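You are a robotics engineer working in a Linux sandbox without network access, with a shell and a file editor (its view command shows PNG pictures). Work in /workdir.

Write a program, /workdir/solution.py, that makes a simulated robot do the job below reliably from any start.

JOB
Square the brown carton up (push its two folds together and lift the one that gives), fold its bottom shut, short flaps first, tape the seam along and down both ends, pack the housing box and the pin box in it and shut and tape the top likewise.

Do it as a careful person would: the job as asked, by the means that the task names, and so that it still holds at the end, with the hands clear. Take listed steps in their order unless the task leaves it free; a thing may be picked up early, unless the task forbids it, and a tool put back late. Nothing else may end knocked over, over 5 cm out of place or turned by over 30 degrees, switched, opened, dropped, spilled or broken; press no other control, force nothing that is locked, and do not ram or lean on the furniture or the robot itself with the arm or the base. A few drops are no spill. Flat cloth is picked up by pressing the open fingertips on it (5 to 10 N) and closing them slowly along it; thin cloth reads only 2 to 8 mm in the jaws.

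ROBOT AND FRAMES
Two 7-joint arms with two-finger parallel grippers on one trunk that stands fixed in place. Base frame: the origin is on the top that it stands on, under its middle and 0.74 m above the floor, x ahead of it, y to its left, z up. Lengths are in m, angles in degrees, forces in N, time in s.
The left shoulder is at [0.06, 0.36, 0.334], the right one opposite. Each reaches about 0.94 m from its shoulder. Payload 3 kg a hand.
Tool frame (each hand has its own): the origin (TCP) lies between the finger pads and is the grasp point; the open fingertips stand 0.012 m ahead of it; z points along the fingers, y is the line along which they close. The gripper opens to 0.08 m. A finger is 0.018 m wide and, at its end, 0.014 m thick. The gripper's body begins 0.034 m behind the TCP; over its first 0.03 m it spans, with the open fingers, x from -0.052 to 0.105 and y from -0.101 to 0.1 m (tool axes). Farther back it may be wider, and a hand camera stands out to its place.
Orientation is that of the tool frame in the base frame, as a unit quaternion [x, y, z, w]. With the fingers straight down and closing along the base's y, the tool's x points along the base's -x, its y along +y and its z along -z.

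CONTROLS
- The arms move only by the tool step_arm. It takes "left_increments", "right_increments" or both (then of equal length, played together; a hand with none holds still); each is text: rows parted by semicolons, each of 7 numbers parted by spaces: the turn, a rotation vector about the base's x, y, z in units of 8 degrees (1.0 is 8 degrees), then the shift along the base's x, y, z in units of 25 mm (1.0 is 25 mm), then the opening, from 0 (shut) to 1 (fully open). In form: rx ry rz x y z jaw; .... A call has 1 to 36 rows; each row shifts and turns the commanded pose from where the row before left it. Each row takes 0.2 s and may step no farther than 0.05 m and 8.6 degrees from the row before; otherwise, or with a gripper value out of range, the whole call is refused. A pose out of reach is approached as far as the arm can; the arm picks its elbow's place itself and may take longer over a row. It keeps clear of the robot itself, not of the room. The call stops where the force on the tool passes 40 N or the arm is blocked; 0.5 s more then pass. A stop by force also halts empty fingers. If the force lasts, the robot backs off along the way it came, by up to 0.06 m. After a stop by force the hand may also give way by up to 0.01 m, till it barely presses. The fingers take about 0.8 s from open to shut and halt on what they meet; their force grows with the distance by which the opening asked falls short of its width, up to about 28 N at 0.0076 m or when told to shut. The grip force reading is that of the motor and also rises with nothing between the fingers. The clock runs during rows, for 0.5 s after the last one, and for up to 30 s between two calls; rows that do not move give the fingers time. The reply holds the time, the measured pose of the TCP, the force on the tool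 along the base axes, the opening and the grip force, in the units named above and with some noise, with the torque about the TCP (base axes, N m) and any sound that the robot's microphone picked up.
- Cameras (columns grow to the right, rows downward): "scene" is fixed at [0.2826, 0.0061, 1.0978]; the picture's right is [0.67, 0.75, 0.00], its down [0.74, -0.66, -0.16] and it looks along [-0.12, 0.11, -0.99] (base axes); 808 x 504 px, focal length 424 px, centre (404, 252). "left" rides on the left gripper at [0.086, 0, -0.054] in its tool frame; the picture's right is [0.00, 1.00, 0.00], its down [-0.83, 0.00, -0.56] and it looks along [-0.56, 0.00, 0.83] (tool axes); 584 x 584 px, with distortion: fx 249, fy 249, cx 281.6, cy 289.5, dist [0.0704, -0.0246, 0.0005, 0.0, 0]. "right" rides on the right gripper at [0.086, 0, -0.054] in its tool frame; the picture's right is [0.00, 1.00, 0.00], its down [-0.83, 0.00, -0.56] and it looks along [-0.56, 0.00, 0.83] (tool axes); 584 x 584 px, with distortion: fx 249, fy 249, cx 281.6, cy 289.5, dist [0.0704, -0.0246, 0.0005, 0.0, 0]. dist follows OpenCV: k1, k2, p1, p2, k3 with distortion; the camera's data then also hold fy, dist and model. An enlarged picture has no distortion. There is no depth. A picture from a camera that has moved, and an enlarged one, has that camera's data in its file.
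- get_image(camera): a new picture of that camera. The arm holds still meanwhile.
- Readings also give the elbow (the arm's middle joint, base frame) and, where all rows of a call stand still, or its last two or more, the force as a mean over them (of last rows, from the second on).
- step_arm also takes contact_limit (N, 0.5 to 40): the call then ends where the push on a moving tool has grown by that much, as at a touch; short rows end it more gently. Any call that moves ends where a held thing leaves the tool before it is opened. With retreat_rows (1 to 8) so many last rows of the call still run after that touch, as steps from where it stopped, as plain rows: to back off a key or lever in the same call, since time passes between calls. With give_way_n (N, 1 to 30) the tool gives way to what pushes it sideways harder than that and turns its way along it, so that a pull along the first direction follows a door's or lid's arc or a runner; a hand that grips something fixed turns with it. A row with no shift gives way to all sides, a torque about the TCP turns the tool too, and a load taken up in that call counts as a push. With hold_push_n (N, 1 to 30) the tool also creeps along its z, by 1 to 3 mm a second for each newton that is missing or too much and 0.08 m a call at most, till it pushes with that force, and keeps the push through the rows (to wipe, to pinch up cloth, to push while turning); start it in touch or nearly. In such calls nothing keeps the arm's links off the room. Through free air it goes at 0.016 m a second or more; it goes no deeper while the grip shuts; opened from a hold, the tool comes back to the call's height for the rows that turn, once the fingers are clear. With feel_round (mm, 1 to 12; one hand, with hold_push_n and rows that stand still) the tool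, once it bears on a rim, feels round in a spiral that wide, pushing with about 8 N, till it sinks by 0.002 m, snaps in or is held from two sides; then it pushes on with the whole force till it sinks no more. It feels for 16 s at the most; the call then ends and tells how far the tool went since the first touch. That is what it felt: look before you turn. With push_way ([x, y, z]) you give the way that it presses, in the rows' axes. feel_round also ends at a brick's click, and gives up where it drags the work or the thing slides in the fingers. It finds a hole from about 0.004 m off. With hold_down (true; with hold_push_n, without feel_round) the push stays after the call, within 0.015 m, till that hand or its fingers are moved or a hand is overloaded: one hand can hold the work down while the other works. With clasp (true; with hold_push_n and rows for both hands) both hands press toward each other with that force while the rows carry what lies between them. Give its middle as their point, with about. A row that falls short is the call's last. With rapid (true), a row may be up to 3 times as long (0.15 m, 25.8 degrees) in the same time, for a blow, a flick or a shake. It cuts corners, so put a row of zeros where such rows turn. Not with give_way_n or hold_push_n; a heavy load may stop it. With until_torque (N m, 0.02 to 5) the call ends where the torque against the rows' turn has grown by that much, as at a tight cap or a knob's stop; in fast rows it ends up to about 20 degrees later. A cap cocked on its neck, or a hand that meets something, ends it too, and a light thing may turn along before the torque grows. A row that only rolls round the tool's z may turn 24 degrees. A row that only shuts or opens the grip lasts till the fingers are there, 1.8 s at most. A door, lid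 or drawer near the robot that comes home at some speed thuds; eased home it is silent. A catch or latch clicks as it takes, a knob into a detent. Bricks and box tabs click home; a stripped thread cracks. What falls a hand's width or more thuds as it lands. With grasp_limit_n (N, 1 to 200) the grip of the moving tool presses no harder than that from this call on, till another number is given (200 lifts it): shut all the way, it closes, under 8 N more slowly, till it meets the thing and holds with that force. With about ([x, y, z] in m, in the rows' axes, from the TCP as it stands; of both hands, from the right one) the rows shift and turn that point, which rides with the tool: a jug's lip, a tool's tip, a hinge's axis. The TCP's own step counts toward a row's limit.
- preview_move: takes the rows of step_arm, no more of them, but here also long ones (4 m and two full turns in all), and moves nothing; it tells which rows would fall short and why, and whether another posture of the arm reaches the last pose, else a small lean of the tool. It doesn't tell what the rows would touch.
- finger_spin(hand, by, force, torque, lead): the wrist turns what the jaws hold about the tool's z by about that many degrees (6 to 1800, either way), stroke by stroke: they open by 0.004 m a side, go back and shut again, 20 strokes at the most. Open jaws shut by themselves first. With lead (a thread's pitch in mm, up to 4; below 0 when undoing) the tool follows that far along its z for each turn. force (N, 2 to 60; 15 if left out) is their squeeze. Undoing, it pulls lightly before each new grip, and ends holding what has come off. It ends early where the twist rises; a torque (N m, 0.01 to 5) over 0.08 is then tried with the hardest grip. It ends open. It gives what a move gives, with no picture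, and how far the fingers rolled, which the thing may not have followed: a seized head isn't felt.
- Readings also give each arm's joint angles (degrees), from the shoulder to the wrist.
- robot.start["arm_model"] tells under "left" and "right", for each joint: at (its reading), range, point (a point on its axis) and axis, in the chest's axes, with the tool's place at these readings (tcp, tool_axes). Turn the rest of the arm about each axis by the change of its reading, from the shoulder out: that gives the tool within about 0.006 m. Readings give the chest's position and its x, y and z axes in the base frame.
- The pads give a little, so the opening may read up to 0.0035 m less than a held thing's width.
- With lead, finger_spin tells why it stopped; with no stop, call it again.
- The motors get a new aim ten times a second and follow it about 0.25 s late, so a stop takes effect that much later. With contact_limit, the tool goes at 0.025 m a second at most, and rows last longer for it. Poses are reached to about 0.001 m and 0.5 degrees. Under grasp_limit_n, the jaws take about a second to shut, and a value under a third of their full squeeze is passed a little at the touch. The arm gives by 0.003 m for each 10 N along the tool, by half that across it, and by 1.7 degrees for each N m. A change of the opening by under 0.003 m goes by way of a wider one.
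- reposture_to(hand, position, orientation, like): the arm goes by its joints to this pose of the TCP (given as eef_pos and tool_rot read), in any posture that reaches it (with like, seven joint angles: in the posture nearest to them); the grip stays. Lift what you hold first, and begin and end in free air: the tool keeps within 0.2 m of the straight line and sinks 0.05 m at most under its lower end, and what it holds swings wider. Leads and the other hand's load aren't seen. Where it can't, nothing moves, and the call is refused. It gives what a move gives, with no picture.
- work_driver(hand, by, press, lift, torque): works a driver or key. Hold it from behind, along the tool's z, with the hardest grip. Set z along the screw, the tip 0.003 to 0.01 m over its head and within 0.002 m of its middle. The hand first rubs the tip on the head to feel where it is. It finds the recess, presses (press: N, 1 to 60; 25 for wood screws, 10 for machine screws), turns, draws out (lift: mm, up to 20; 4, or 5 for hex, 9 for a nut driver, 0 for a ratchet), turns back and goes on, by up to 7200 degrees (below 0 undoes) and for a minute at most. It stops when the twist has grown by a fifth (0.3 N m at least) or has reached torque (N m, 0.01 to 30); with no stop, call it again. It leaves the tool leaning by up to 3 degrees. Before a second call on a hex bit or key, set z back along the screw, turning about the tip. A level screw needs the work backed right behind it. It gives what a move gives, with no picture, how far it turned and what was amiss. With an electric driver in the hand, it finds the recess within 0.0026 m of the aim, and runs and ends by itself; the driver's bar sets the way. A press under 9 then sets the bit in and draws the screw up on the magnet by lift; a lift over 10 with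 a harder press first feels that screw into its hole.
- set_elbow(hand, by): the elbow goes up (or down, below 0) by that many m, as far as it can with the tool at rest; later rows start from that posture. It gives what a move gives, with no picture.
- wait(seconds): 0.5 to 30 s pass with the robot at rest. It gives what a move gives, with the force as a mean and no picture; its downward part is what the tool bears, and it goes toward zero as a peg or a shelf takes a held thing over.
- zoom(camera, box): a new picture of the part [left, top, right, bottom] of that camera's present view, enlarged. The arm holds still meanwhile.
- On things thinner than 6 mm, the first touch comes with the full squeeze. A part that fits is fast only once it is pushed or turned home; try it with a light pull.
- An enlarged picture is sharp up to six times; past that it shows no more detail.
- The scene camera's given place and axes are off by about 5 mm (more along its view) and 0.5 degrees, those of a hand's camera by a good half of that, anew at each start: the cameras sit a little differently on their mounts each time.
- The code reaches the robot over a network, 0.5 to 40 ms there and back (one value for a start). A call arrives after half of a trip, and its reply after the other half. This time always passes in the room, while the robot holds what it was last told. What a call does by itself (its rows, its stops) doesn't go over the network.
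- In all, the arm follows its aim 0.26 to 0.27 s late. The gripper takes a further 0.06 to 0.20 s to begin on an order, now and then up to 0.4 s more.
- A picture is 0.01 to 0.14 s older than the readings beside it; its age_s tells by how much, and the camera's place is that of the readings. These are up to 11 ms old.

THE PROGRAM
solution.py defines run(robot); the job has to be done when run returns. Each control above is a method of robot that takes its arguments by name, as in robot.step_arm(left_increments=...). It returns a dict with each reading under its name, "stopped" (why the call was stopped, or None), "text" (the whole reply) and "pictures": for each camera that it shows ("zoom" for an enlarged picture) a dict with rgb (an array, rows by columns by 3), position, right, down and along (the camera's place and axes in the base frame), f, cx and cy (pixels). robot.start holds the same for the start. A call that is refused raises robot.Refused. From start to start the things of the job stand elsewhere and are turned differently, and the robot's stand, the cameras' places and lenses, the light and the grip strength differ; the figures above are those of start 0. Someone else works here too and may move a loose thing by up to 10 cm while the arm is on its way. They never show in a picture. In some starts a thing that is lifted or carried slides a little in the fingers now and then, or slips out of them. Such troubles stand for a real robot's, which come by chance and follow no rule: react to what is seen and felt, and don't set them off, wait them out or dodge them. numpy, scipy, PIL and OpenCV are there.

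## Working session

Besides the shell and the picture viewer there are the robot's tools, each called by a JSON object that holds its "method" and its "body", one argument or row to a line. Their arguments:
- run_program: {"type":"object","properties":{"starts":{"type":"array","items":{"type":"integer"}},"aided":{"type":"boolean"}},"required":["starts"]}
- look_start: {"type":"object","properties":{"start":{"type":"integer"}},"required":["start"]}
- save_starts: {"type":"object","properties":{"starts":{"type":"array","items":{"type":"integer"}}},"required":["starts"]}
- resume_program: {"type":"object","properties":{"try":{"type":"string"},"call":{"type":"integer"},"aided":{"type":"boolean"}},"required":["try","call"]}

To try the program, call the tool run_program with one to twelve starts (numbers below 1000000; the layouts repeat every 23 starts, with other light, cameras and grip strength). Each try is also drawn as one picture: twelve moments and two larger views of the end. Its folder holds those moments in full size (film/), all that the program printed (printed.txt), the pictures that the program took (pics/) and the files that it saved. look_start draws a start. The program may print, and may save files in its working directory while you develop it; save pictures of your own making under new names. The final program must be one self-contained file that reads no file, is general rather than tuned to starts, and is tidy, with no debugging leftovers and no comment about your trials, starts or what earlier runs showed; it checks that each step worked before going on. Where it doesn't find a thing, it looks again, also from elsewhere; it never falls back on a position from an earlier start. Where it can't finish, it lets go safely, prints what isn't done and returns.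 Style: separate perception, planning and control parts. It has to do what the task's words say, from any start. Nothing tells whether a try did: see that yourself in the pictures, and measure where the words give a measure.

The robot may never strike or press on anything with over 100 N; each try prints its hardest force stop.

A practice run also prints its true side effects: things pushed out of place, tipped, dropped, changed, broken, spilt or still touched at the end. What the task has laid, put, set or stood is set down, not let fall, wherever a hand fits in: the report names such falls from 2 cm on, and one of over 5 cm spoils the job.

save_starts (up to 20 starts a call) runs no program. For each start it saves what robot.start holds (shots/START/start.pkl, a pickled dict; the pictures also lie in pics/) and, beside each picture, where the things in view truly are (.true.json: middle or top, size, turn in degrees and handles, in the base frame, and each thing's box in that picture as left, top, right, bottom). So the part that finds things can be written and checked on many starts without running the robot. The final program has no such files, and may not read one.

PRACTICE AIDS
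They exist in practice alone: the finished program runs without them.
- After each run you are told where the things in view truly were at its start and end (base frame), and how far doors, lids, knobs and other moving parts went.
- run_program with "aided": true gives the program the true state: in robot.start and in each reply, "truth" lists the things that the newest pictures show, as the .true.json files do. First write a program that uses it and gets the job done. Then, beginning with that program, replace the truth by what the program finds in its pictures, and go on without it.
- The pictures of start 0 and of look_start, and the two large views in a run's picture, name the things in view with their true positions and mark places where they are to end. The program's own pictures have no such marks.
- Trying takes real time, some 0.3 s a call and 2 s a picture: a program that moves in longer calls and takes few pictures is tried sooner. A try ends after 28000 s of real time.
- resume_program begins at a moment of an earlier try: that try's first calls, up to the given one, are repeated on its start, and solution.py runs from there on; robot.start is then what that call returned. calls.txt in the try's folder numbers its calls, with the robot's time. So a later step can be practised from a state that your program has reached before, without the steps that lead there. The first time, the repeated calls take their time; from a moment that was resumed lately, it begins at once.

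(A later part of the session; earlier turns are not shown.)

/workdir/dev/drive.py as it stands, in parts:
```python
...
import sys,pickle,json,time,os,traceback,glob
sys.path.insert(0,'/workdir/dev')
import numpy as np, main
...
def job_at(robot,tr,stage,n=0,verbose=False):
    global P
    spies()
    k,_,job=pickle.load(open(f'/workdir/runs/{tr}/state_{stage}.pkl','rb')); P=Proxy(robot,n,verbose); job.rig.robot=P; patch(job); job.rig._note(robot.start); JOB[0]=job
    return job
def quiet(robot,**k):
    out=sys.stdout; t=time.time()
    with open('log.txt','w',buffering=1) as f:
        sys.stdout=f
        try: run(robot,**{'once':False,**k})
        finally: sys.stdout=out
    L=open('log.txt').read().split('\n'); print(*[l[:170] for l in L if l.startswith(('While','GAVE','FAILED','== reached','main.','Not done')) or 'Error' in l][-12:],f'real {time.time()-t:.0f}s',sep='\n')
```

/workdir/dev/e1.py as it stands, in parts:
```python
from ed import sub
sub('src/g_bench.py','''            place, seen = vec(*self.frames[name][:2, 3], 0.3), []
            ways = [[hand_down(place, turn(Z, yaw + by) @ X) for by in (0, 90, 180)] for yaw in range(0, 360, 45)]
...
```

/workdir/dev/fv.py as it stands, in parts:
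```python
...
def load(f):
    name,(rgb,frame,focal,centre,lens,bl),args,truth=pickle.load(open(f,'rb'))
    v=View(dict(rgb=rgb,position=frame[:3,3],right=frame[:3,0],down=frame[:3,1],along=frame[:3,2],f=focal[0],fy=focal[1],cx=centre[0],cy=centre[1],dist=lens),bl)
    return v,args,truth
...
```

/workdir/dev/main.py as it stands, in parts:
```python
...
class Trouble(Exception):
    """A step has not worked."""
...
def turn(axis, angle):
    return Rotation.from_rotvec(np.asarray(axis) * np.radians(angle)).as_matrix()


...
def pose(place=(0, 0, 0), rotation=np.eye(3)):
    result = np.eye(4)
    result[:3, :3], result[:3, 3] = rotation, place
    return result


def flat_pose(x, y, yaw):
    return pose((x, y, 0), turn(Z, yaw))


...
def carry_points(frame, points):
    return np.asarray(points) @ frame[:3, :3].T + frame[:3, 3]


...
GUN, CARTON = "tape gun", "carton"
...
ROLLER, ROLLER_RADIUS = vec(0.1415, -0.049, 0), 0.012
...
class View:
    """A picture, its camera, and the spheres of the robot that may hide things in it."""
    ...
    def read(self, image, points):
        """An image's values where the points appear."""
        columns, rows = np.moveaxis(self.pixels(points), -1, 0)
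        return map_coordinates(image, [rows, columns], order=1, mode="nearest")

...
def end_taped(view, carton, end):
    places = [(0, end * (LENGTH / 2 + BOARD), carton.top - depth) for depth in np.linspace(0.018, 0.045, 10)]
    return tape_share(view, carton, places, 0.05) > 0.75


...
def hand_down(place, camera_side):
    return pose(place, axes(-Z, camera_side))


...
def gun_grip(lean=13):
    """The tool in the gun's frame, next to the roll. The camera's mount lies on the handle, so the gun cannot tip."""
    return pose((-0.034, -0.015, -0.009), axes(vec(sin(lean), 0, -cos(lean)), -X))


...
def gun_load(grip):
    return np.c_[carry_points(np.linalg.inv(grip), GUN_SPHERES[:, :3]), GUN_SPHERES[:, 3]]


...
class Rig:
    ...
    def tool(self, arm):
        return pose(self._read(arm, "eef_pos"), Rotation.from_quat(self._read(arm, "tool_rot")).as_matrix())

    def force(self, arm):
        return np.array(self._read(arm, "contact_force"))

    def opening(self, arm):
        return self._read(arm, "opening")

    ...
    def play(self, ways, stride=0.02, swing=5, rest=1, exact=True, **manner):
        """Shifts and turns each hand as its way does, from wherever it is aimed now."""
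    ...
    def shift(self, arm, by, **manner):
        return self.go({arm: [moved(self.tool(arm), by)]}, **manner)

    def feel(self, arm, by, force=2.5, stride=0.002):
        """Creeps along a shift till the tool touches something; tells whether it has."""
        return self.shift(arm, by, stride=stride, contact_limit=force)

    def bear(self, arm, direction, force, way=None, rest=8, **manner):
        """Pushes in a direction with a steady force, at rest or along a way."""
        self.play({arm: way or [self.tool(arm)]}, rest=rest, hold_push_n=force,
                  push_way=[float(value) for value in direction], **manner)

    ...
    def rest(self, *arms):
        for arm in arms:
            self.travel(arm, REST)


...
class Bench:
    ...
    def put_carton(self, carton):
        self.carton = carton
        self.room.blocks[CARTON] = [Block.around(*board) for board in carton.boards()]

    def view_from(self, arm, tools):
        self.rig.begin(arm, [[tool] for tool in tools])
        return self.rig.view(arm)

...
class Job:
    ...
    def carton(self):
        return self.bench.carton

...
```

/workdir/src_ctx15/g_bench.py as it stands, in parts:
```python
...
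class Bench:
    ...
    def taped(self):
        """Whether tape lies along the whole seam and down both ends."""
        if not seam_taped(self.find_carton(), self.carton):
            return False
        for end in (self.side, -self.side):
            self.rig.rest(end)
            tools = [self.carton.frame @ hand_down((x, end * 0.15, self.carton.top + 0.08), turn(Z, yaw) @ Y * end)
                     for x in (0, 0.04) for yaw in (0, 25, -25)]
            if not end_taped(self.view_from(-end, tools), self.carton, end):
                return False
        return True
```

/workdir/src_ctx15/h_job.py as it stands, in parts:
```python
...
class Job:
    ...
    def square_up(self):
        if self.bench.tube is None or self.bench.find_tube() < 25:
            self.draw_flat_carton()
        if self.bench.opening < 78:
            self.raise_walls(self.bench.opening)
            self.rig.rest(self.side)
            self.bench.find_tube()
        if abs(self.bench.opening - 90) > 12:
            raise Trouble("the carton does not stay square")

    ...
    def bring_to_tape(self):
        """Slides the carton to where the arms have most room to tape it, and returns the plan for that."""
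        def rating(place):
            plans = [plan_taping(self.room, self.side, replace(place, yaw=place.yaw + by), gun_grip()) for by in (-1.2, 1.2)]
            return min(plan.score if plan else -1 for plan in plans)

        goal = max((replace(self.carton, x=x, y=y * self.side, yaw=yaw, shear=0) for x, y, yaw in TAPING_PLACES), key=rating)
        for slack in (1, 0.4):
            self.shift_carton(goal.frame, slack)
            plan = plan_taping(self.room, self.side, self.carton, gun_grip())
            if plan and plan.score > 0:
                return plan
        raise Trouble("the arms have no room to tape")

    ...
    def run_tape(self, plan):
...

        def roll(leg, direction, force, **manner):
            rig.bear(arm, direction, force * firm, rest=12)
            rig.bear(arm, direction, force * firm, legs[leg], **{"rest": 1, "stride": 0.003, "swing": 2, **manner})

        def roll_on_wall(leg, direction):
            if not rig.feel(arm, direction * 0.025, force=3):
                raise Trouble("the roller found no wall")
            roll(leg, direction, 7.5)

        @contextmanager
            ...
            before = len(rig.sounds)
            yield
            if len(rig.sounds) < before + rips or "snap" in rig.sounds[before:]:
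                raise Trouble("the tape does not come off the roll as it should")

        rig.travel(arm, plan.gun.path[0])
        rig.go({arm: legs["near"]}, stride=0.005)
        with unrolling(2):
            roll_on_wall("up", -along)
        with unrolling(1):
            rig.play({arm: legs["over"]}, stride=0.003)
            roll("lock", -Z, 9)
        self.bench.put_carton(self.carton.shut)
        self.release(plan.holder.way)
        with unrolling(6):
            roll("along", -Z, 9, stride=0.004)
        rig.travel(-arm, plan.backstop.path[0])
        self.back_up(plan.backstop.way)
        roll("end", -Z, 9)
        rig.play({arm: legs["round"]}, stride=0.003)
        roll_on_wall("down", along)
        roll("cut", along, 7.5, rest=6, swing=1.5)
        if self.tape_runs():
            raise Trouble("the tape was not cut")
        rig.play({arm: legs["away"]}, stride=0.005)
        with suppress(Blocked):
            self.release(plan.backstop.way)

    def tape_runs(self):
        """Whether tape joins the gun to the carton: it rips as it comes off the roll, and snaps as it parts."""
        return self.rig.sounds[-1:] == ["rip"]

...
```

```bash
cd /workdir; cat > solution.py <<'E'
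import sys; sys.path.insert(0,'/workdir/dev'); import drive
from main import *
def run(robot):
    job=drive.job_at(robot,'091_start36',6,371); rig=job.rig; arm=job.side; rig.jaws={arm:0,-arm:0.05}
    C=flat_pose(.1905,-.0485,-2.35); top=job.carton.top; grip=gun_grip()
    job.bench.put_carton(replace(job.carton,x=.1905,y=-.0485,yaw=-2.35).shut)
    along=C[:3,1]
    def show(t):
        G=np.linalg.inv(C)@rig.tool(arm)@np.linalg.inv(grip)
        print(t,(carry_points(G,ROLLER)-Z*top).round(4),rig.readings.get('right_mean force'),rig.force(arm),rig.readings['right_wrist_torque'],rig.opening(arm),rig.sounds); s=list(rig.sounds); rig.sounds.clear(); return s
    show('start')
    rig.shift(arm,along*0.014,stride=0.002,rest=3); show('near')
    for i in range(14):
        rig.play({arm:[pose(),pose(along*0.002)]},rest=3)
        if show(i): break
    rig.shift(arm,-along*0.03,stride=0.004); show('off')
    rig.shift(arm,-along*0.15+Z*0.08,stride=0.005,exact=False); show('off')
    rig.shift(-arm,Z*0.1)
    job.room.blocks.pop(GUN,None); job.room.loads[arm]=gun_load(grip)
    rig.rest(arm)
    end=-1
    tools = [job.carton.frame @ hand_down((x, end * 0.15, job.carton.top + 0.08), turn(Z, yaw) @ Y * end) for x in (0, 0.04) for yaw in (0, 25, -25)]
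    v=job.bench.view_from(-end,tools); print(end_taped(v,job.carton,end))
E
```

```text
(no output)
```

{"method": "resume_program", "body": {
  "try": "091_start36",
  "call": 371
}}

```text
start 36: the program ran to its end; ended at 820 s after 22 calls; force stops 0; side effects: dp gun is still touched; picture: runs/096_start36/film.png
truly, at the start (base frame, m): housing box middle [0.233, 0.171, 0.015], turned -90.0 degrees; brown carton inside top [0.084, -0.088, 0.089], turned -86.0 degrees; pin box middle [0.039, 0.197, 0.02], turned 114.0 degrees; leaflet middle [0.453, -0.284, 0.133], turned -93.0 degrees; clipboard middle [0.5, 0.38, 0.009], turned -84.0 degrees; brown carton back top flap middle [0.235, -0.247, 0.012], turned to 0.0 degrees (shut 90.0, open 0.0); brown carton front top flap middle [0.222, -0.077, 0.002], turned to 0.0 degrees (shut 90.0, open 0.0); brown carton left top flap middle [0.216, -0.042, 0.009], turned to 0.0 degrees (shut 90.0, open 0.0); brown carton back wall middle [0.142, -0.254, 0.012], turned to 178.0 degrees (shut 90.0, open 0.0)
truly, at the end (base frame, m): brown carton middle [0.104, -0.041, 0.137], turned -92.0 degrees; housing box middle [0.25, 0.268, 0.015], turned 0.0 degrees; brown carton inside top [0.19, -0.045, 0.181], turned -92.0 degrees; pin box middle [0.264, 0.366, 0.02], turned -180.0 degrees; red tape gun middle [0.431, -0.332, 0.809], turned 22.0 degrees; brown carton right bottom flap middle [0.188, -0.127, 0.179], turned to 95.8 degrees (shut 90.0, open 0.0); brown carton right wall middle [0.185, -0.17, 0.137], turned to 87.8 degrees (shut 90.0, open 0.0); brown carton back bottom flap middle [0.234, -0.053, 0.187], turned to 89.9 degrees (shut 90.0, open 0.0); brown carton front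 bottom flap middle [0.147, -0.043, 0.187], turned to 90.4 degrees (shut 90.0, open 0.0); brown carton back wall middle [0.277, -0.055, 0.137], turned to 92.2 degrees (shut 90.0, open 0.0); brown carton right top flap middle [0.185, -0.17, 0.047], turned to 0.6 degrees (shut 90.0, open 0.0); brown carton left bottom flap middle [0.192, 0.031, 0.18], turned to 93.9 degrees (shut 90.0, open 0.0); brown carton back top flap middle [0.277, -0.055, 0.043], turned to 0.4 degrees (shut 90.0, open 0.0); brown carton front top flap middle [0.104, -0.041, 0.043], turned to 0.9 degrees (shut 90.0, open 0.0); leaflet middle [0.454, -0.283, 0.133], turned -93.0 degrees; brown carton left wall middle [0.195, 0.073, 0.137], turned to 87.8 degrees (shut 90.0, open 0.0)
truly, parts that move: brown carton back top flap turns from 90 (shut) to 0 (open) degrees: 0 at the start, 0 to 0.4 on the way, 0.4 at the end; brown carton front top flap turns from 90 (shut) to 0 (open) degrees: 0 at the start, 0 to 0.9 on the way, 0.9 at the end; brown carton left top flap turns from 90 (shut) to 0 (open) degrees: 0 at the start, 0 to 0.1 on the way, 0.1 at the end; brown carton back wall turns from 90 (shut) to 0 (open) degrees: 178 at the start, 92.2 to 178 on the way, 92.2 at the end; brown carton front bottom flap turns from 90 (shut) to 0 (open) degrees: 90.3 at the start, 90.3 to 90.4 on the way, 90.4 at the end; brown carton left bottom flap turns from 90 (shut) to 0 (open) degrees: 93.9 at the start, 93.9 to 93.9 on the way, 93.9 at the end; brown carton back bottom flap turns from 90 (shut) to 0 (open) degrees: 90.1 at the start, 89.9 to 90.1 on the way, 89.9 at the end; brown carton left wall turns from 90 (shut) to 0 (open) degrees: 87.7 at the start, 87.7 to 87.8 on the way, 87.8 at the end
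start [-0.0088 -0.1468 -0.011 ] [-0.06, 0.2, -0.08] [ 0.1 -0.8 -4.3] [-0.24, 0.06, -0.01] 0.0222 []
near [-0.0078 -0.1339 -0.0121] [-0.31, -1.36, -4.31] [-0.5 -1.1 -3.9] [-0.47, 0.13, 0.01] 0.0222 []
0 [-0.0077 -0.1337 -0.0125] [-0.12, -2.87, -3.79] [-0.9 -3.1 -3.7] [-0.58, 0.1, -0.05] 0.0222 []
1 [-0.0081 -0.132  -0.0122] [-0.46, -3.29, -3.7] [ 0.2 -2.9 -3.2] [-0.64, 0.11, -0.03] 0.0223 []
2 [-0.0091 -0.1294 -0.013 ] [-0.4, -3.17, -3.79] [-1.2 -3.6 -3.9] [-0.65, 0.11, -0.02] 0.0228 []
3 [-0.0091 -0.1274 -0.0135] [-0.41, -3.37, -3.75] [-0.3 -4.  -2.9] [-0.65, 0.13, -0.02] 0.0228 []
4 [-0.0084 -0.1262 -0.0133] [-0.18, -3.47, -3.82] [ 0.2 -4.  -3.5] [-0.69, 0.11, 0.04] 0.0232 []
5 [-0.0084 -0.1241 -0.0129] [-0.37, -3.8, -3.56] [-1.4 -3.3 -4.2] [-0.76, 0.07, 0.02] 0.0234 []
6 [-0.0084 -0.1224 -0.0135] [-0.58, -4.16, -3.68] [ 0.9 -4.8 -3.2] [-0.76, 0.09, -0.01] 0.0235 []
7 [-0.0077 -0.1205 -0.0132] [-0.38, -3.57, -3.48] [ 0.7 -4.8 -3.2] [-0.76, 0.1, 0.01] 0.0239 []
8 [-0.008  -0.1186 -0.013 ] [-0.37, -3.54, -4.22] [-0.4 -3.6 -3.6] [-0.73, 0.1, 0.03] 0.0242 []
   [382] l p[0.1518, -0.0065, 0.2008] F[-0.7, 2.5, 11.6] o0.0497 q[-31, 58, 104, 153, -63, 68, 26] r p[0.1604, -0.2749, 0.3177] F[0.2, -3.9, -4.3] o0.0245 g21 q[-1, -22, 4, 159, 21, 123, -38]  heard: rip
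9 [-0.0083 -0.1166 -0.0132] [0.2, -4.15, -3.5] [ 0.2 -3.9 -4.3] [-0.76, 0.15, 0.03] 0.0245 ['rip']
off [-0.0081 -0.1418 -0.0099] [0.2, -4.15, -3.5] [-0.7  0.2 -4.4] [-0.25, 0.06, 0.0] 0.0245 []
   [384] l p[0.1518, -0.0066, 0.2008] F[1.2, 2.1, 11.9] o0.0497 q[-31, 58, 104, 153, -63, 68, 26] r p[0.1518, -0.453, 0.3998] F[-0.2, 0.0, -4.2] o0.0245 g21 q[-10, -26, -14, 148, -13, 139, -56]  heard: snap
off [-0.0094 -0.2924  0.0709] [0.2, -4.15, -3.5] [-0.2  0.  -4.2] [-0.21, 0.08, 0.02] 0.0245 ['snap']
True
```

```bash
cd /workdir; ls runs/096_start36/pics; grep -n "def end_taped" -B22 -A14 src/c_see.py
```

```text
447_left.json
447_left.png
281-
282-def camera_correction(view, seen, true):
283-    """The shift and tilt of a camera, in its own frame, which share the move of a place from `seen` to `true`."""
284-    seen, true = carry_points(np.linalg.inv(view.frame), [seen, true])
285-    half = (true - seen) / 2
286-    return pose(half, turn(np.cross(seen, half) / (seen @ seen), np.degrees(1)))
287-
288-
289-def tape_share(view, carton, places, across):
290-    """The share of places on the carton whose colour differs from the bare board on both sides."""
291-    points = carry_points(carton.frame, [[vec(*place) + X * x for x in (-across, 0, across)] for place in places])
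292-    points = points[view.shows(points.reshape(-1, 3)).reshape(-1, 3).all(1)]
293-    if len(points) < len(places) / 2:
294-        return 0.0
295-    tint = view.read(cv2.blur(view.tint.real, (5, 5)), points) + 1j * view.read(cv2.blur(view.tint.imag, (5, 5)), points)
296-    return np.mean(np.abs(tint[:, ::2] - tint[:, 1:2]).min(1) > 0.065)
297-
298-
299-def seam_taped(view, carton):
300-    return tape_share(view, carton, [(0, y, carton.top) for y in np.linspace(-0.105, 0.105, 15)], 0.05) > 0.9
301-
302-
303:def end_taped(view, carton, end):
304-    places = [(0, end * (LENGTH / 2 + BOARD), carton.top - depth) for depth in np.linspace(0.018, 0.045, 10)]
305-    return tape_share(view, carton, places, 0.05) > 0.75
```

View /workdir/runs/096_start36/pics/447_left.png

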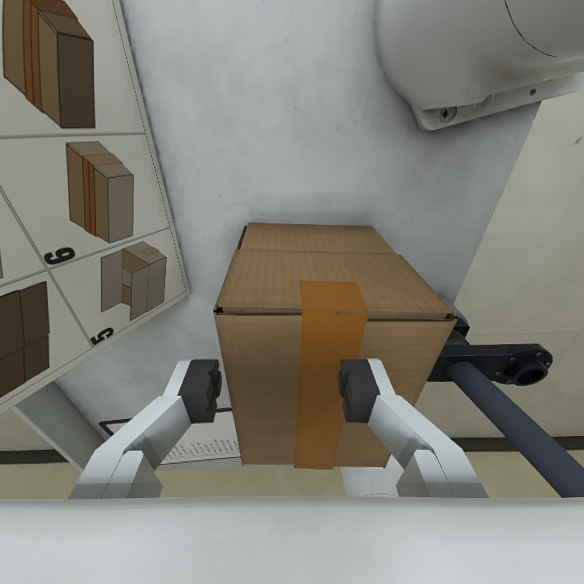

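```bash
cd /workdir; grep -h "end_taped\|seam_taped" runs/091_start34/log.txt runs/090_start82/log.txt; ls runs/091_start34/pics | tr '\n' ' '; ls runs/090_start82/pics | tr '\n' ' '
```

```text
   [390|pic28] seam_taped True | 
   [397|pic29] end_taped True | 
   [405|pic30] end_taped True | 
   [737|pic57] seam_taped True | 
   [741|pic58] end_taped True | 
   [748|pic59] end_taped True | 
   [389|pic6] seam_taped True | 
   [397|pic7] end_taped True | 
   [405|pic8] end_taped True | 
000_left.json 000_left.png 000_right.json 000_right.png 000_scene.json 000_scene.png 006_left.json 006_left.png 012_left.json 012_left.png 015_right.json 015_right.png 021_right.json 021_right.png 030_left.json 030_left.png 033_left.json 033_left.png 040_right.json 040_right.png 043_right.json 043_right.png 050_right.json 050_right.png 063_right.json 063_right.png 076_right.json 076_right.png 091_left.json 091_left.png 102_left.json 102_left.png 136_left.json 136_left.png 186_left.json 186_left.png 218_left.json 218_left.png 221_left.json 221_left.png 236_left.json 236_left.png 254_right.json 254_right.png 266_right.json 266_right.png 285_left.json 285_left.png 297_left.json 297_left.png 311_left.json 311_left.png 314_left.json 314_left.png 326_left.json 326_left.png 344_right.json 344_right.png 356_right.json 356_right.png 446_left.json 446_left.png 453_left.json 453_left.png 461_right.json 461_right.png 468_left.json 468_left.png 477_left.json 477_left.png 486_left.json 486_left.png 496_left.json 496_left.png 520_left.json 520_left.png 522_left.json 522_left.png 527_right.json 527_right.png 541_left.json 541_left.png 544_left.json 544_left.png 551_right.json 551_right.png 567_left.json 567_left.png 569_left.json 569_left.png 579_left.json 579_left.png 597_right.json 597_right.png 608_right.json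 608_right.png 626_left.json 626_left.png 637_left.json 637_left.png 645_left.json 645_left.png 657_left.json 657_left.png 670_left.json 670_left.png 673_left.json 673_left.png 685_left.json 685_left.png 695_left.json 695_left.png 705_left.json 705_left.png 715_left.json 715_left.png 734_right.json 734_right.png 807_left.json 807_left.png 811_left.json 811_left.png 818_right.json 818_right.png 303_left.json 303_left.png 306_left.json 306_left.png 318_left.json 318_left.png 329_left.json 329_left.png 347_right.json 347_right.png 362_right.json 362_right.png 445_left.json 445_left.png 454_left.json 454_left.png 462_right.json 462_right.png 
```

```bash
cd /workdir; python3 - <<'E'
from PIL import Image
fs=['096_start36/pics/447_left','091_start34/pics/453_left','091_start34/pics/461_right','091_start34/pics/807_left','091_start34/pics/811_left','091_start34/pics/818_right']
im=Image.new('RGB',(1500,1000))
for i,f in enumerate(fs): im.paste(Image.open(f'runs/{f}.png').resize((500,500)),(i%3*500,i//3*500))
im.save('view/a.png')
E
```

```text
(no output)
```

View /workdir/view/a.png

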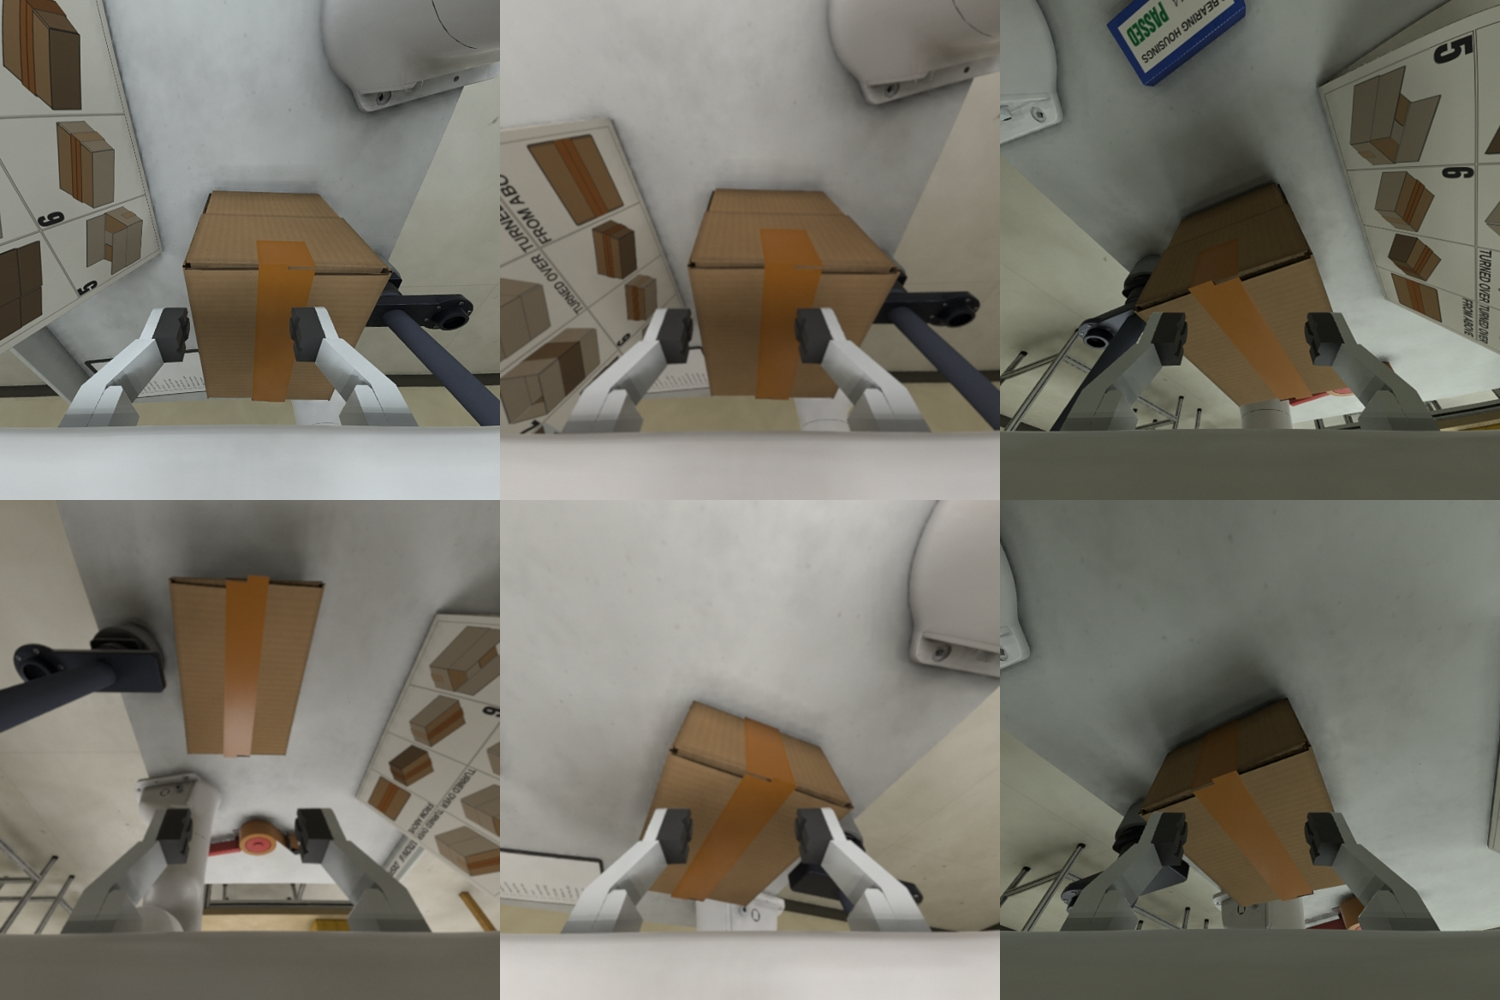

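```bash
cd /workdir; grep -n "class View" -A40 src/c_see.py | head -70; cat runs/096_start36/pics/447_left.json | head -30 | tr -d '\n '; grep "fit_carton" runs/091_start34/log.txt | cut -c1-120 | tail -22
```

```text
22:class View:
23-    """A picture, its camera, and the spheres of the robot that may hide things in it."""
24-
25-    def __init__(self, picture, blockers, correction=np.eye(4)):
26-        self.rgb = np.asarray(picture["rgb"])
27-        self.tint = tint_of(self.rgb)
28-        self.frame = pose(picture["position"], np.column_stack([picture[k] for k in ("right", "down", "along")])) @ correction
29-        self.focal = vec(picture["f"], picture.get("fy", picture["f"]))
30-        self.centre = vec(picture["cx"], picture["cy"])
31-        self.lens = picture.get("dist", (0, 0, 0, 0, 0))
32-        self.blockers = blockers
33-        self._masks, self._distances = {}, {}
34-
35-    def _plane(self, points):
36-        local = (points - self.frame[:3, 3]) @ self.frame[:3, :3]
37-        return local[..., :2] / np.maximum(local[..., 2:], 1e-3)
38-
39-    def pixels(self, points):
40-        plane = self._plane(points)
41-        r2 = np.minimum((plane ** 2).sum(-1, keepdims=True), 3.0)
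42-        k1, k2, p1, p2, k3 = self.lens
43-        skew = vec(p2, p1)
44-        plane = plane * (1 + r2 * (k1 + r2 * (k2 + r2 * k3)) + 2 * (plane @ skew)[..., None]) + r2 * skew
45-        return self.centre + self.focal * plane
46-
47-    def read(self, image, points):
48-        """An image's values where the points appear."""
49-        columns, rows = np.moveaxis(self.pixels(points), -1, 0)
50-        return map_coordinates(image, [rows, columns], order=1, mode="nearest")
51-
52-    def framed(self, points):
53-        pixels = self.pixels(points)
54-        return np.all((pixels > 4) & (pixels < vec(*self.rgb.shape[1::-1]) - 5), -1)
55-
56-    def shows(self, points):
57-        """Which of the points lie in the picture with no part of the robot before them."""
58-        rays, centres = points - self.frame[:3, 3], self.blockers[:, :3] - self.frame[:3, 3]
59-        nearest = np.clip(rays @ centres.T / (rays ** 2).sum(1)[:, None], 0, 1)
60-        misses = np.linalg.norm(rays[:, None] * nearest[..., None] - centres, axis=-1) > self.blockers[:, 3]
61-        return self.framed(points) & misses.all(1)
62-
{"position":[0.2202,-0.2871,0.3253],"right":[-0.9993,0.0399,0.0015],"down":[0.0339,0.8278,0.5601],"along":[0.0211,0.5597,-0.8284],"f":249.0,"cx":281.6,"cy":289.5,"fy":249.0,"dist":[0.0704,-0.0246,0.0005,0.0,0],"model":"radial","age_s":0.087}   [429|pic33] fit_carton [0.2, -0.0, 3.19, -2.331, 89.85, 90.23, 89.961, 89.861] a0.90 v1.00 | 
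   [438|pic34] fit_carton [0.2, 0.001, 2.738, -3.293, 89.844, 90.193, 89.935, 89.448] a0.83 v1.00 | 
   [461|pic35] fit_carton [0.208, 0.0, 0.58, 1.969, 1.51, 1.418, 0.519, 1.412] a0.82 v1.00 | 
   [463|pic36] fit_carton [0.207, 0.001, 0.635, 1.737, 2.638, 2.907, 1.192, 3.156] a0.85 v1.00 | 
   [481|pic38] fit_carton [0.207, 0.001, 0.581, 2.342, 2.068, 2.896, 0.926, 2.426] a0.92 v1.00 | 
   [484|pic39] fit_carton [0.208, 0.001, 0.643, 2.363, 2.003, 2.874, 1.109, 2.287] a0.90 v1.00 | 
   [506|pic41] fit_carton [0.207, 0.004, 0.799, 2.254, 1.573, 2.028, 1.177, 2.632] a0.93 v1.00 | 
   [508|pic42] fit_carton [0.208, 0.004, 0.754, 2.235, 1.232, 1.675, 0.974, 2.444] a0.94 v1.00 | 
   [518|pic43] fit_carton [0.208, 0.005, 0.851, 2.146, 0.55, 45.09, 1.912, 1.913] a0.94 v1.00 | 
   [535|pic44] fit_carton [0.206, 0.002, 0.615, 2.239, 2.356, 95.0, 1.397, 0.883] a0.97 v1.00 | 
   [546|pic45] fit_carton [0.207, 0.002, 0.192, 2.205, 46.265, 94.784, 0.205, 0.063] a0.99 v1.00 | 
   [563|pic46] fit_carton [0.207, 0.004, 0.058, 2.349, 95.0, 94.899, -0.125, -0.176] a0.96 v1.00 | 
   [574|pic47] fit_carton [0.221, 0.003, -0.065, 2.286, 94.817, 94.715, 20.119, -0.175] a0.97 v1.00 | 
   [582|pic48] fit_carton [0.22, 0.002, -0.23, 2.496, 94.817, 94.81, 18.294, 0.699] a0.93 v1.00 | 
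   [593|pic49] fit_carton [0.221, 0.003, -0.009, 2.172, 94.695, 94.691, 50.415, 0.258] a0.98 v1.00 | 
   [606|pic50] fit_carton [0.218, 0.003, -0.734, 2.135, 94.628, 94.612, 47.876, 49.654] a0.97 v1.00 | 
   [609|pic51] fit_carton [0.217, 0.003, -0.682, 2.058, 94.552, 94.526, 47.722, 49.927] a0.97 v1.00 | 
   [620|pic52] fit_carton [0.19, -0.02, -4.316, 2.425, 94.552, 94.55, 46.898, 47.291] a0.98 v1.00 | 
   [630|pic53] fit_carton [0.189, -0.02, -4.174, 2.481, 94.552, 94.581, 46.821, 46.902] a0.97 v1.00 | 
   [640|pic54] fit_carton [0.187, -0.02, -3.653, 2.367, 94.552, 94.62, 47.009, 47.076] a0.98 v1.00 | 
   [650|pic55] fit_carton [0.186, -0.021, -3.547, 2.262, 94.552, 94.642, 46.785, 47.156] a0.98 v1.00 | 
   [737|pic57] fit_carton [0.187, -0.021, -3.942, 2.672, 89.75, 89.885, 89.639, 90.095] a0.91 v1.00 | 
```

```bash
cd /workdir; cat > dev/tail.py <<'E'
"""tail.py run/pics/file x y yaw top end : rectified end wall"""
import sys,json; sys.path.insert(0,'/workdir/dev')
from main import *
from PIL import Image
def rect(f,x,y,yaw,top,end):
    p=json.load(open(f'/workdir/runs/{f}.json')); p['rgb']=np.array(Image.open(f'/workdir/runs/{f}.png').convert('RGB'))
    v=View(p,np.zeros((0,4)))
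    u,d=np.meshgrid(np.arange(-0.1,0.1,0.0005),np.arange(-0.02,0.12,0.0005))
    P=carry_points(flat_pose(x,y,yaw),np.stack([u,np.full_like(u,end*0.124),top-d],-1).reshape(-1,3)).reshape(*u.shape,3)
    im=np.stack([v.read(v.rgb[...,c].astype(float),P) for c in range(3)],-1).astype(np.uint8)
    im[::20,:12]=255; im[40,:40]=255
    return im
if __name__=='__main__':
    L=[('096_start36/pics/447_left',.1905,-.0475,-2.35,.191,-1),('091_start34/pics/453_left',.19,-.05,-2.1,.191,-1),('091_start34/pics/461_right',.19,-.05,-2.1,.191,1),
       ('090_start82/pics/454_left',.19,-.05,-2.1,.191,-1),('091_start34/pics/811_left',.187,-.021,-3.9,.107,-1),('091_start34/pics/818_right',.187,-.021,-3.9,.107,1)]
    ims=[rect(*a) for a in L]
    Image.fromarray(np.vstack([np.hstack(ims[:3]),np.hstack(ims[3:])])).save('/workdir/view/a.png')
E
python3 dev/tail.py
```

```text
(no output)
```

View /workdir/view/a.png

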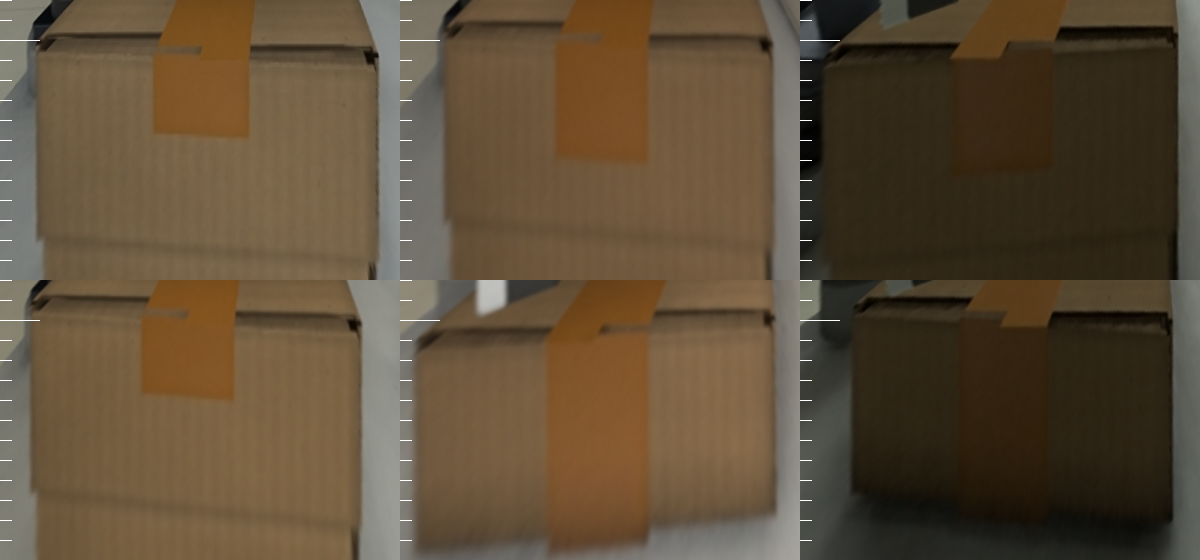

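```bash
cd /workdir; python3 dev/lg.py 091_start39 396 470 | cut -c1-200 | head -60; cat src/d_plan.py
```

```text
[396|pic30] fit_carton [.199,.046,3.432,-2.144,89.737,89.754,89.248,90.103] a.91 v1.00 |
[398|pic31] fit_carton [.199,.046,3.42,-2.198,89.585,89.598,88.856,90.146] a.91 v1.00 |
[398|pic31] seam_taped True |
[405|pic32] end_taped True |
[413|pic33] end_taped False |
[413] plan right NONE best -9.00
While trying to tape the bottom: the right arm cannot get at it.
[414] l p[.2471,-.1019,.2708] F[-.4,-.5,.5] o.0802
[415] l p[.247,-.1015,.3205] F[.0,-.1,-.1] o.0802
[416] r p[.4119,-.3595,.79] F[.0,.4,-.2] o.0736
[422|pic34] fit_carton [.199,.046,3.455,-2.295,89.421,89.416,88.581,90.188] a.91 v1.00 |
[424|pic35] fit_carton [.199,.045,3.474,-2.281,89.27,89.2,88.311,90.204] a.91 v1.00 |
[424|pic35] seam_taped True |
[431|pic36] end_taped True |
[439|pic37] end_taped False |
[439] plan right NONE best -9.00
While trying to tape the bottom: the right arm cannot get at it.
[440] l p[.2474,-.1016,.2708] F[.2,1.1,1.0] o.0802
[441] l p[.2492,-.1019,.3203] F[.0,.7,-.6] o.0802
[442] r p[.4117,-.3598,.7903] F[-.4,.6,.2] o.0796
[449|pic38] fit_carton [.198,.046,3.549,-2.323,89.11,88.925,88.049,90.251] a.91 v1.00 |
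[452|pic39] fit_carton [.198,.046,3.654,-2.508,88.918,88.621,87.774,90.245] a.90 v1.00 |
[452|pic39] seam_taped True |
[460|pic40] end_taped True |
[468|pic41] end_taped False |
[468] plan right NONE best -9.00
While trying to tape the bottom: the right arm cannot get at it.
[469] l p[.2481,-.1013,.2709] F[-.1,.2,-.3] o.0802
[470] l p[.2477,-.1024,.3202] F[-.4,-.3,.7] o.0802
# ======================================================================================
# Planning: room to move
# ======================================================================================

ARM_GAP = 0.022                          # the robot keeps its arms this far apart
FOOT_GAP = 0.016                         # and this far from their feet, though not what they hold
SHOULDER_GAP, BULGE_GAP = 0.012, 0.028   # and a wrist, and the forearm's bulge, this far from the shoulder
FINE = (0.008, 2.5)                      # shift and turn between the poses at which a way is tried


@dataclass
class Block:
    """A box that the arms keep clear of."""
    frame: np.ndarray
    half: np.ndarray

    @classmethod
    def around(cls, frame, points):
        low, high = np.min(points, 0), np.max(points, 0)
        return cls(frame @ pose((low + high) / 2), (high - low) / 2)

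    def gaps(self, centres, radii):
        beyond = np.abs((centres - self.frame[:3, 3]) @ self.frame[:3, :3]) - self.half
        return np.linalg.norm(np.maximum(beyond, 0), axis=-1) + np.minimum(beyond.max(-1), 0) - radii


def sphere_gap(centres, radii, others, other_radii):
    squares = ((centres ** 2).sum(-1)[..., None] + (others ** 2).sum(-1)[..., None, :]
               - 2 * centres @ others.swapaxes(-1, -2))
    return (np.sqrt(np.maximum(squares, 0)) - radii[:, None] - other_radii).min((-1, -2))


@dataclass
class Room:
    """Where the arms are, what they hold and what stands about."""
    joints: dict
    loads: dict = field(default_factory=lambda: {LEFT: NO_LOAD, RIGHT: NO_LOAD})
    blocks: dict = field(default_factory=dict)

    def with_arm(self, arm, joints):
        """The same room with an arm in another posture, or in several at once."""
        return replace(self, joints={**self.joints, arm: joints})

    def blockers(self, camera):
        """Spheres (x, y, z, radius) of all that may stand in a camera's view."""
        spheres = [BASE_SPHERES + (0, 0, 0, FOOT_GAP), POST_SPHERES[POST_SPHERES[:, 2] < 0.9]]
        for arm, joints in self.joints.items():
            own = np.column_stack(arm_spheres(arm, joints, self.loads[arm]))
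            spheres.append(np.delete(own, [HAND + 5, HAND + 6], 0) if camera == arm else own)
        return np.vstack(spheres) + (0, 0, 0, 0.006)

    def clearance(self, arm, joints, touch=()):
        """The least gap in each posture. The hand and its load may touch what `touch` names."""
        centres, radii = arm_spheres(arm, joints, self.loads[arm])

        def part(first, last=None):
            return centres[..., first:last, :], radii[first:last]

        def limbs(name):
            return part(0, HAND if name in touch else None)

        low, low_radii = limbs("table")
        index = np.arange(len(radii))
        foot_margin = FOOT_GAP * (index < LOAD)
        shoulder_margin = np.where(index <= WRIST, BULGE_GAP, SHOULDER_GAP) * (index < LOAD)
        other, other_radii = arm_spheres(-arm, np.atleast_2d(self.joints[-arm]), self.loads[-arm])
        other_radii = np.tile(other_radii + ARM_GAP * (np.arange(len(other_radii)) < LOAD), len(other))
        gaps = [(low[..., 2] - low_radii).min(-1),
                sphere_gap(*part(2), POST_SPHERES[:, :3], POST_SPHERES[:, 3]),
                sphere_gap(centres[..., ELBOW:, :], (radii + foot_margin)[ELBOW:], BASE_SPHERES[:, :3], BASE_SPHERES[:, 3]),
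                sphere_gap(centres[..., WRIST - 2:, :], (radii + shoulder_margin)[WRIST - 2:], *part(0, WEB)),
                sphere_gap(*part(HAND), *part(WEB, ELBOW)),
                sphere_gap(*part(HAND), *part(FORE, WRIST)),
                sphere_gap(centres, radii - ARM_GAP * (index >= LOAD), other.reshape(-1, 3), other_radii)]
        gaps += [block.gaps(*limbs(name)).min(-1) for name, blocks in self.blocks.items() for block in blocks]
        return np.min(gaps, 0)


@dataclass
class Option:
    """One way, followed from one posture. A score of 1 is roomy, below 0 it cannot be done."""
    score: float
    way: list
    path: np.ndarray


def options(room, arm, way, touch=(), starts=None, spacing=12):
    """Rates a way for every posture that it can begin in."""
    if starts is None:
        starts = postures(arm, way[0], spacing)
        starts = starts[room.clearance(arm, starts, touch) > -0.005] if len(starts) else starts
    if not len(starts):
        return []
    paths, errors = follow(arm, starts, subdivide(way, *FINE))
    samples = paths[:, ::-3]
    dexterity = np.linalg.svd(Chain(samples).jacobian(), compute_uv=False)[..., -1].min(1)
    scores = np.min([joint_margin(paths).min(1) / 16, room.clearance(arm, samples, touch).min(1) / 0.03,
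                     (dexterity - 0.005) / 0.025, 1.5 - errors / 0.004], 0)
    return sorted((Option(score, way, path) for score, path in zip(scores, paths)), key=lambda o: -o.score)


def best_score(room, arm, ways, touch):
    return max((option.score for way in ways for option in options(room, arm, way, touch)), default=-1)


def ranked(room, arm, found):
    """Workable options, the roomy ones that begin near the present posture first."""
    def merit(option):
        return min(option.score, 0.9) - 0.0008 * np.abs(option.path[0] - room.joints[arm]).sum()
    return sorted((option for option in found if option.score > 0), key=merit, reverse=True)


def paired(room, ways, touch):
    """The best option of each arm's ways, which both go together till the shorter one ends, or None."""
    legs = min(len(choice[0]) for choice in ways.values())
    common = {arm: len(subdivide(choice[0][:legs], *FINE)) for arm, choice in ways.items()}

    def score(pair):
        left, right = (pair[arm].path[common[arm] - 1::-10] for arm in (LEFT, RIGHT))
        gaps = room.with_arm(RIGHT, right).clearance(LEFT, left, touch)
        return min(0.9, gaps.min() / 0.03, *(option.score for option in pair.values()))

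    found = [ranked(room, arm, [option for way in choice for option in
                                options(room.with_arm(-arm, REST), arm, way, touch, spacing=8)])[:8]
             for arm, choice in ways.items()]
    best = max((dict(zip(ways, pair)) for pair in itertools.product(*found)), key=score, default=None)
    return best if best and score(best) > 0 else None


def route(room, arm, goal, seed=0):
    """Postures that lead to the goal in straight joint moves, with all the room there is, or None."""
    for margin in (0.03, 0.018, 0.01, 0.005):
        if path := _grow_trees(room, arm, goal, margin, np.random.default_rng(seed)):
            return path
    return None


def _grow_trees(room, arm, goal, margin, random):
    """Grows a random tree from each end till they see each other, and cuts the path's corners."""
    ends = np.array([room.joints[arm], goal])
    end_gaps = room.clearance(arm, ends) - 0.003

    def free_part(a, b):
        """The postures on the line from a to b, as far as they are clear, and whether that is all."""
        line = np.linspace(a, b, int(np.abs(a - b).max() / 2.5) + 2)
        away = np.maximum(np.abs(line[:, None] - ends).max(-1) - 4, 0)
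        clear = room.clearance(arm, line) >= np.minimum(margin, (end_gaps + 0.0008 * away).min(1))
        return (line, True) if clear.all() else (line[:max(clear.argmin() - 1, 0)], False)

    def extend(tree, lure):
        branch = tree[np.linalg.norm(np.array([branch[-1] for branch in tree]) - lure, axis=1).argmin()]
        line, whole = free_part(branch[-1], lure)
        if len(line) < 2:
            return None, False
        tree.append(branch + [line[-1]])
        return tree[-1], whole

    if free_part(*ends)[1]:
        return [goal]
    trees = [[[ends[0]]], [[ends[1]]]]
    for i in range(1200):
        own, other = trees[i % 2], trees[1 - i % 2]
        lure = own[random.integers(len(own))][-1] + random.normal(0, random.uniform(5, 35), 7)
        branch, _ = extend(own, np.clip(lure, JOINT_LOW + 5, JOINT_HIGH - 5))
        reply, met = extend(other, branch[-1]) if branch else (None, False)
        if met:
            path = (branch + reply[-2::-1])[::-1 if i % 2 else 1]
            for _ in range(80):
                first, last = np.sort(random.integers(0, len(path), 2))
                if last > first + 1 and free_part(path[first], path[last])[1]:
                    path = path[:first + 1] + path[last:]
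            return path[1:]
    return None
```

```bash
cd /workdir; python3 - <<'E'
import sys; sys.path.insert(0,'dev'); from ed import sub
sub('src/h_job.py','''        def roll(leg, direction, force, **manner):
            rig.bear(arm, direction, force * firm, rest=12)
            rig.bear(arm, direction, force * firm, legs[leg], **{"rest": 1, "stride": 0.003, "swing": 2, **manner})

        def roll_on_wall(leg, direction):
            if not rig.feel(arm, direction * 0.025, force=3):
                raise Trouble("the roller found no wall")
            roll(leg, direction, 7.5)
''','''        def roll(leg, direction, force, settle=12, **manner):
            rig.bear(arm, direction, force, rest=settle)
            rig.bear(arm, direction, force, legs[leg], **{"rest": 1, "stride": 0.003, "swing": 2, **manner})
''',
'''            roll_on_wall("up", -along)
''','''            self.tack(-along)
            roll("up", -along, 7.5 * firm)
''',
'roll("lock", -Z, 9)','roll("lock", -Z, 9 * firm)',
'roll("along", -Z, 9, stride','roll("along", -Z, 9 * firm, stride',
'roll("end", -Z, 9)','roll("end", -Z, 9 * firm)',
'''        roll_on_wall("down", along)
        roll("cut", along, 7.5, rest=6, swing=1.5)
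''','''        self.tack(along)
        roll("down", along, 7.5, settle=2)
        roll("cut", along, 7.5, rest=6, swing=1.5)
''',
'''    def tape_runs(self):''','''    def tack(self, direction):
        """Presses the roller on an end wall till the tape takes there. The gun may turn in a weak grip before it does."""
        rig, arm, heard = self.rig, self.side, len(self.rig.sounds)
        if not rig.feel(arm, direction * 0.025, force=3):
            raise Trouble("the roller found no wall")
        for _ in range(15):
            if "rip" in rig.sounds[heard:] or -rig.force(arm) @ direction > 6:
                return
            rig.play({arm: [pose(), pose(direction * 0.002)]}, rest=2)
        raise Trouble("the tape does not take on the wall")

    def tape_runs(self):''',
'''        goal = max((replace(self.carton, x=x''','''        self.rig.rest(self.side)
        goal = max((replace(self.carton, x=x''')
sub('src/g_bench.py','''            if not end_taped(self.view_from(-end, tools), self.carton, end):''','''            if not end_taped(self.view_from(-end, tools), self.carton, end):''')
sub('src/c_see.py','np.linspace(0.018, 0.045, 10)','np.linspace(0.018, 0.04, 10)')
E
python3 dev/build.py
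cat > solution.py <<'E'
import sys; sys.path.insert(0,'/workdir/dev'); import drive
def run(robot):
    drive.quiet(robot,verbose=True,resume=('091_start36',6),until=7,once=True)
E
```

```text
(no output)
```

{"method": "resume_program", "body": {
  "try": "091_start36",
  "call": 262
}}

```text
start 36: the program ran to its end; ended at 860 s after 149 calls; force stops 0; side effects: none; picture: runs/097_start36/film.png
truly, at the start (base frame, m): housing box middle [0.233, 0.171, 0.015], turned -90.0 degrees; brown carton inside top [0.084, -0.088, 0.089], turned -86.0 degrees; pin box middle [0.039, 0.197, 0.02], turned 114.0 degrees; leaflet middle [0.453, -0.284, 0.133], turned -93.0 degrees; clipboard middle [0.5, 0.38, 0.009], turned -84.0 degrees; brown carton back top flap middle [0.235, -0.247, 0.012], turned to 0.0 degrees (shut 90.0, open 0.0); brown carton front top flap middle [0.222, -0.077, 0.002], turned to 0.0 degrees (shut 90.0, open 0.0); brown carton left top flap middle [0.216, -0.042, 0.009], turned to 0.0 degrees (shut 90.0, open 0.0); brown carton back wall middle [0.142, -0.254, 0.012], turned to 178.0 degrees (shut 90.0, open 0.0)
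truly, at the end (base frame, m): brown carton middle [0.105, -0.041, 0.137], turned -92.0 degrees; housing box middle [0.25, 0.268, 0.015], turned 0.0 degrees; brown carton inside top [0.192, -0.043, 0.181], turned -92.0 degrees; pin box middle [0.264, 0.366, 0.02], turned -180.0 degrees; brown carton left bottom flap middle [0.192, 0.032, 0.18], turned to 93.9 degrees (shut 90.0, open 0.0); brown carton left wall middle [0.195, 0.075, 0.137], turned to 87.7 degrees (shut 90.0, open 0.0); brown carton back bottom flap middle [0.235, -0.051, 0.187], turned to 90.0 degrees (shut 90.0, open 0.0); brown carton front bottom flap middle [0.148, -0.042, 0.187], turned to 90.4 degrees (shut 90.0, open 0.0); brown carton back wall middle [0.279, -0.052, 0.137], turned to 92.3 degrees (shut 90.0, open 0.0); brown carton left top flap middle [0.195, 0.075, 0.047], turned to 0.1 degrees (shut 90.0, open 0.0); brown carton right bottom flap middle [0.191, -0.125, 0.179], turned to 95.8 degrees (shut 90.0, open 0.0); brown carton back top flap middle [0.278, -0.052, 0.043], turned to 0.6 degrees (shut 90.0, open 0.0); brown carton right wall middle [0.189, -0.168, 0.137], turned to 87.7 degrees (shut 90.0, open 0.0); brown carton right top flap middle [0.188, -0.168, 0.047], turned to 0.6 degrees (shut 90.0, open 0.0)
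truly, parts that move: brown carton back top flap turns from 90 (shut) to 0 (open) degrees: 0 at the start, -0.2 to 3.9 on the way, 0.6 at the end; brown carton front top flap turns from 90 (shut) to 0 (open) degrees: 0 at the start, -0.1 to 4.3 on the way, 0.7 at the end; brown carton left top flap turns from 90 (shut) to 0 (open) degrees: 0 at the start, 0 to 0.3 on the way, 0.1 at the end; brown carton back wall turns from 90 (shut) to 0 (open) degrees: 178 at the start, 45 to 178 on the way, 92.3 at the end; brown carton left wall turns from 90 (shut) to 0 (open) degrees: 2 at the start, 2 to 135 on the way, 87.7 at the end; brown carton left bottom flap turns from 90 (shut) to 0 (open) degrees: 0 at the start, -0.1 to 162.9 on the way, 93.9 at the end; brown carton front bottom flap turns from 90 (shut) to 0 (open) degrees: 0 at the start, -0.5 to 90.4 on the way, 90.4 at the end; brown carton back bottom flap turns from 90 (shut) to 0 (open) degrees: 0 at the start, -0.2 to 90.4 on the way, 90 at the end
== reached 7 call 409 t 860
real 296s
```

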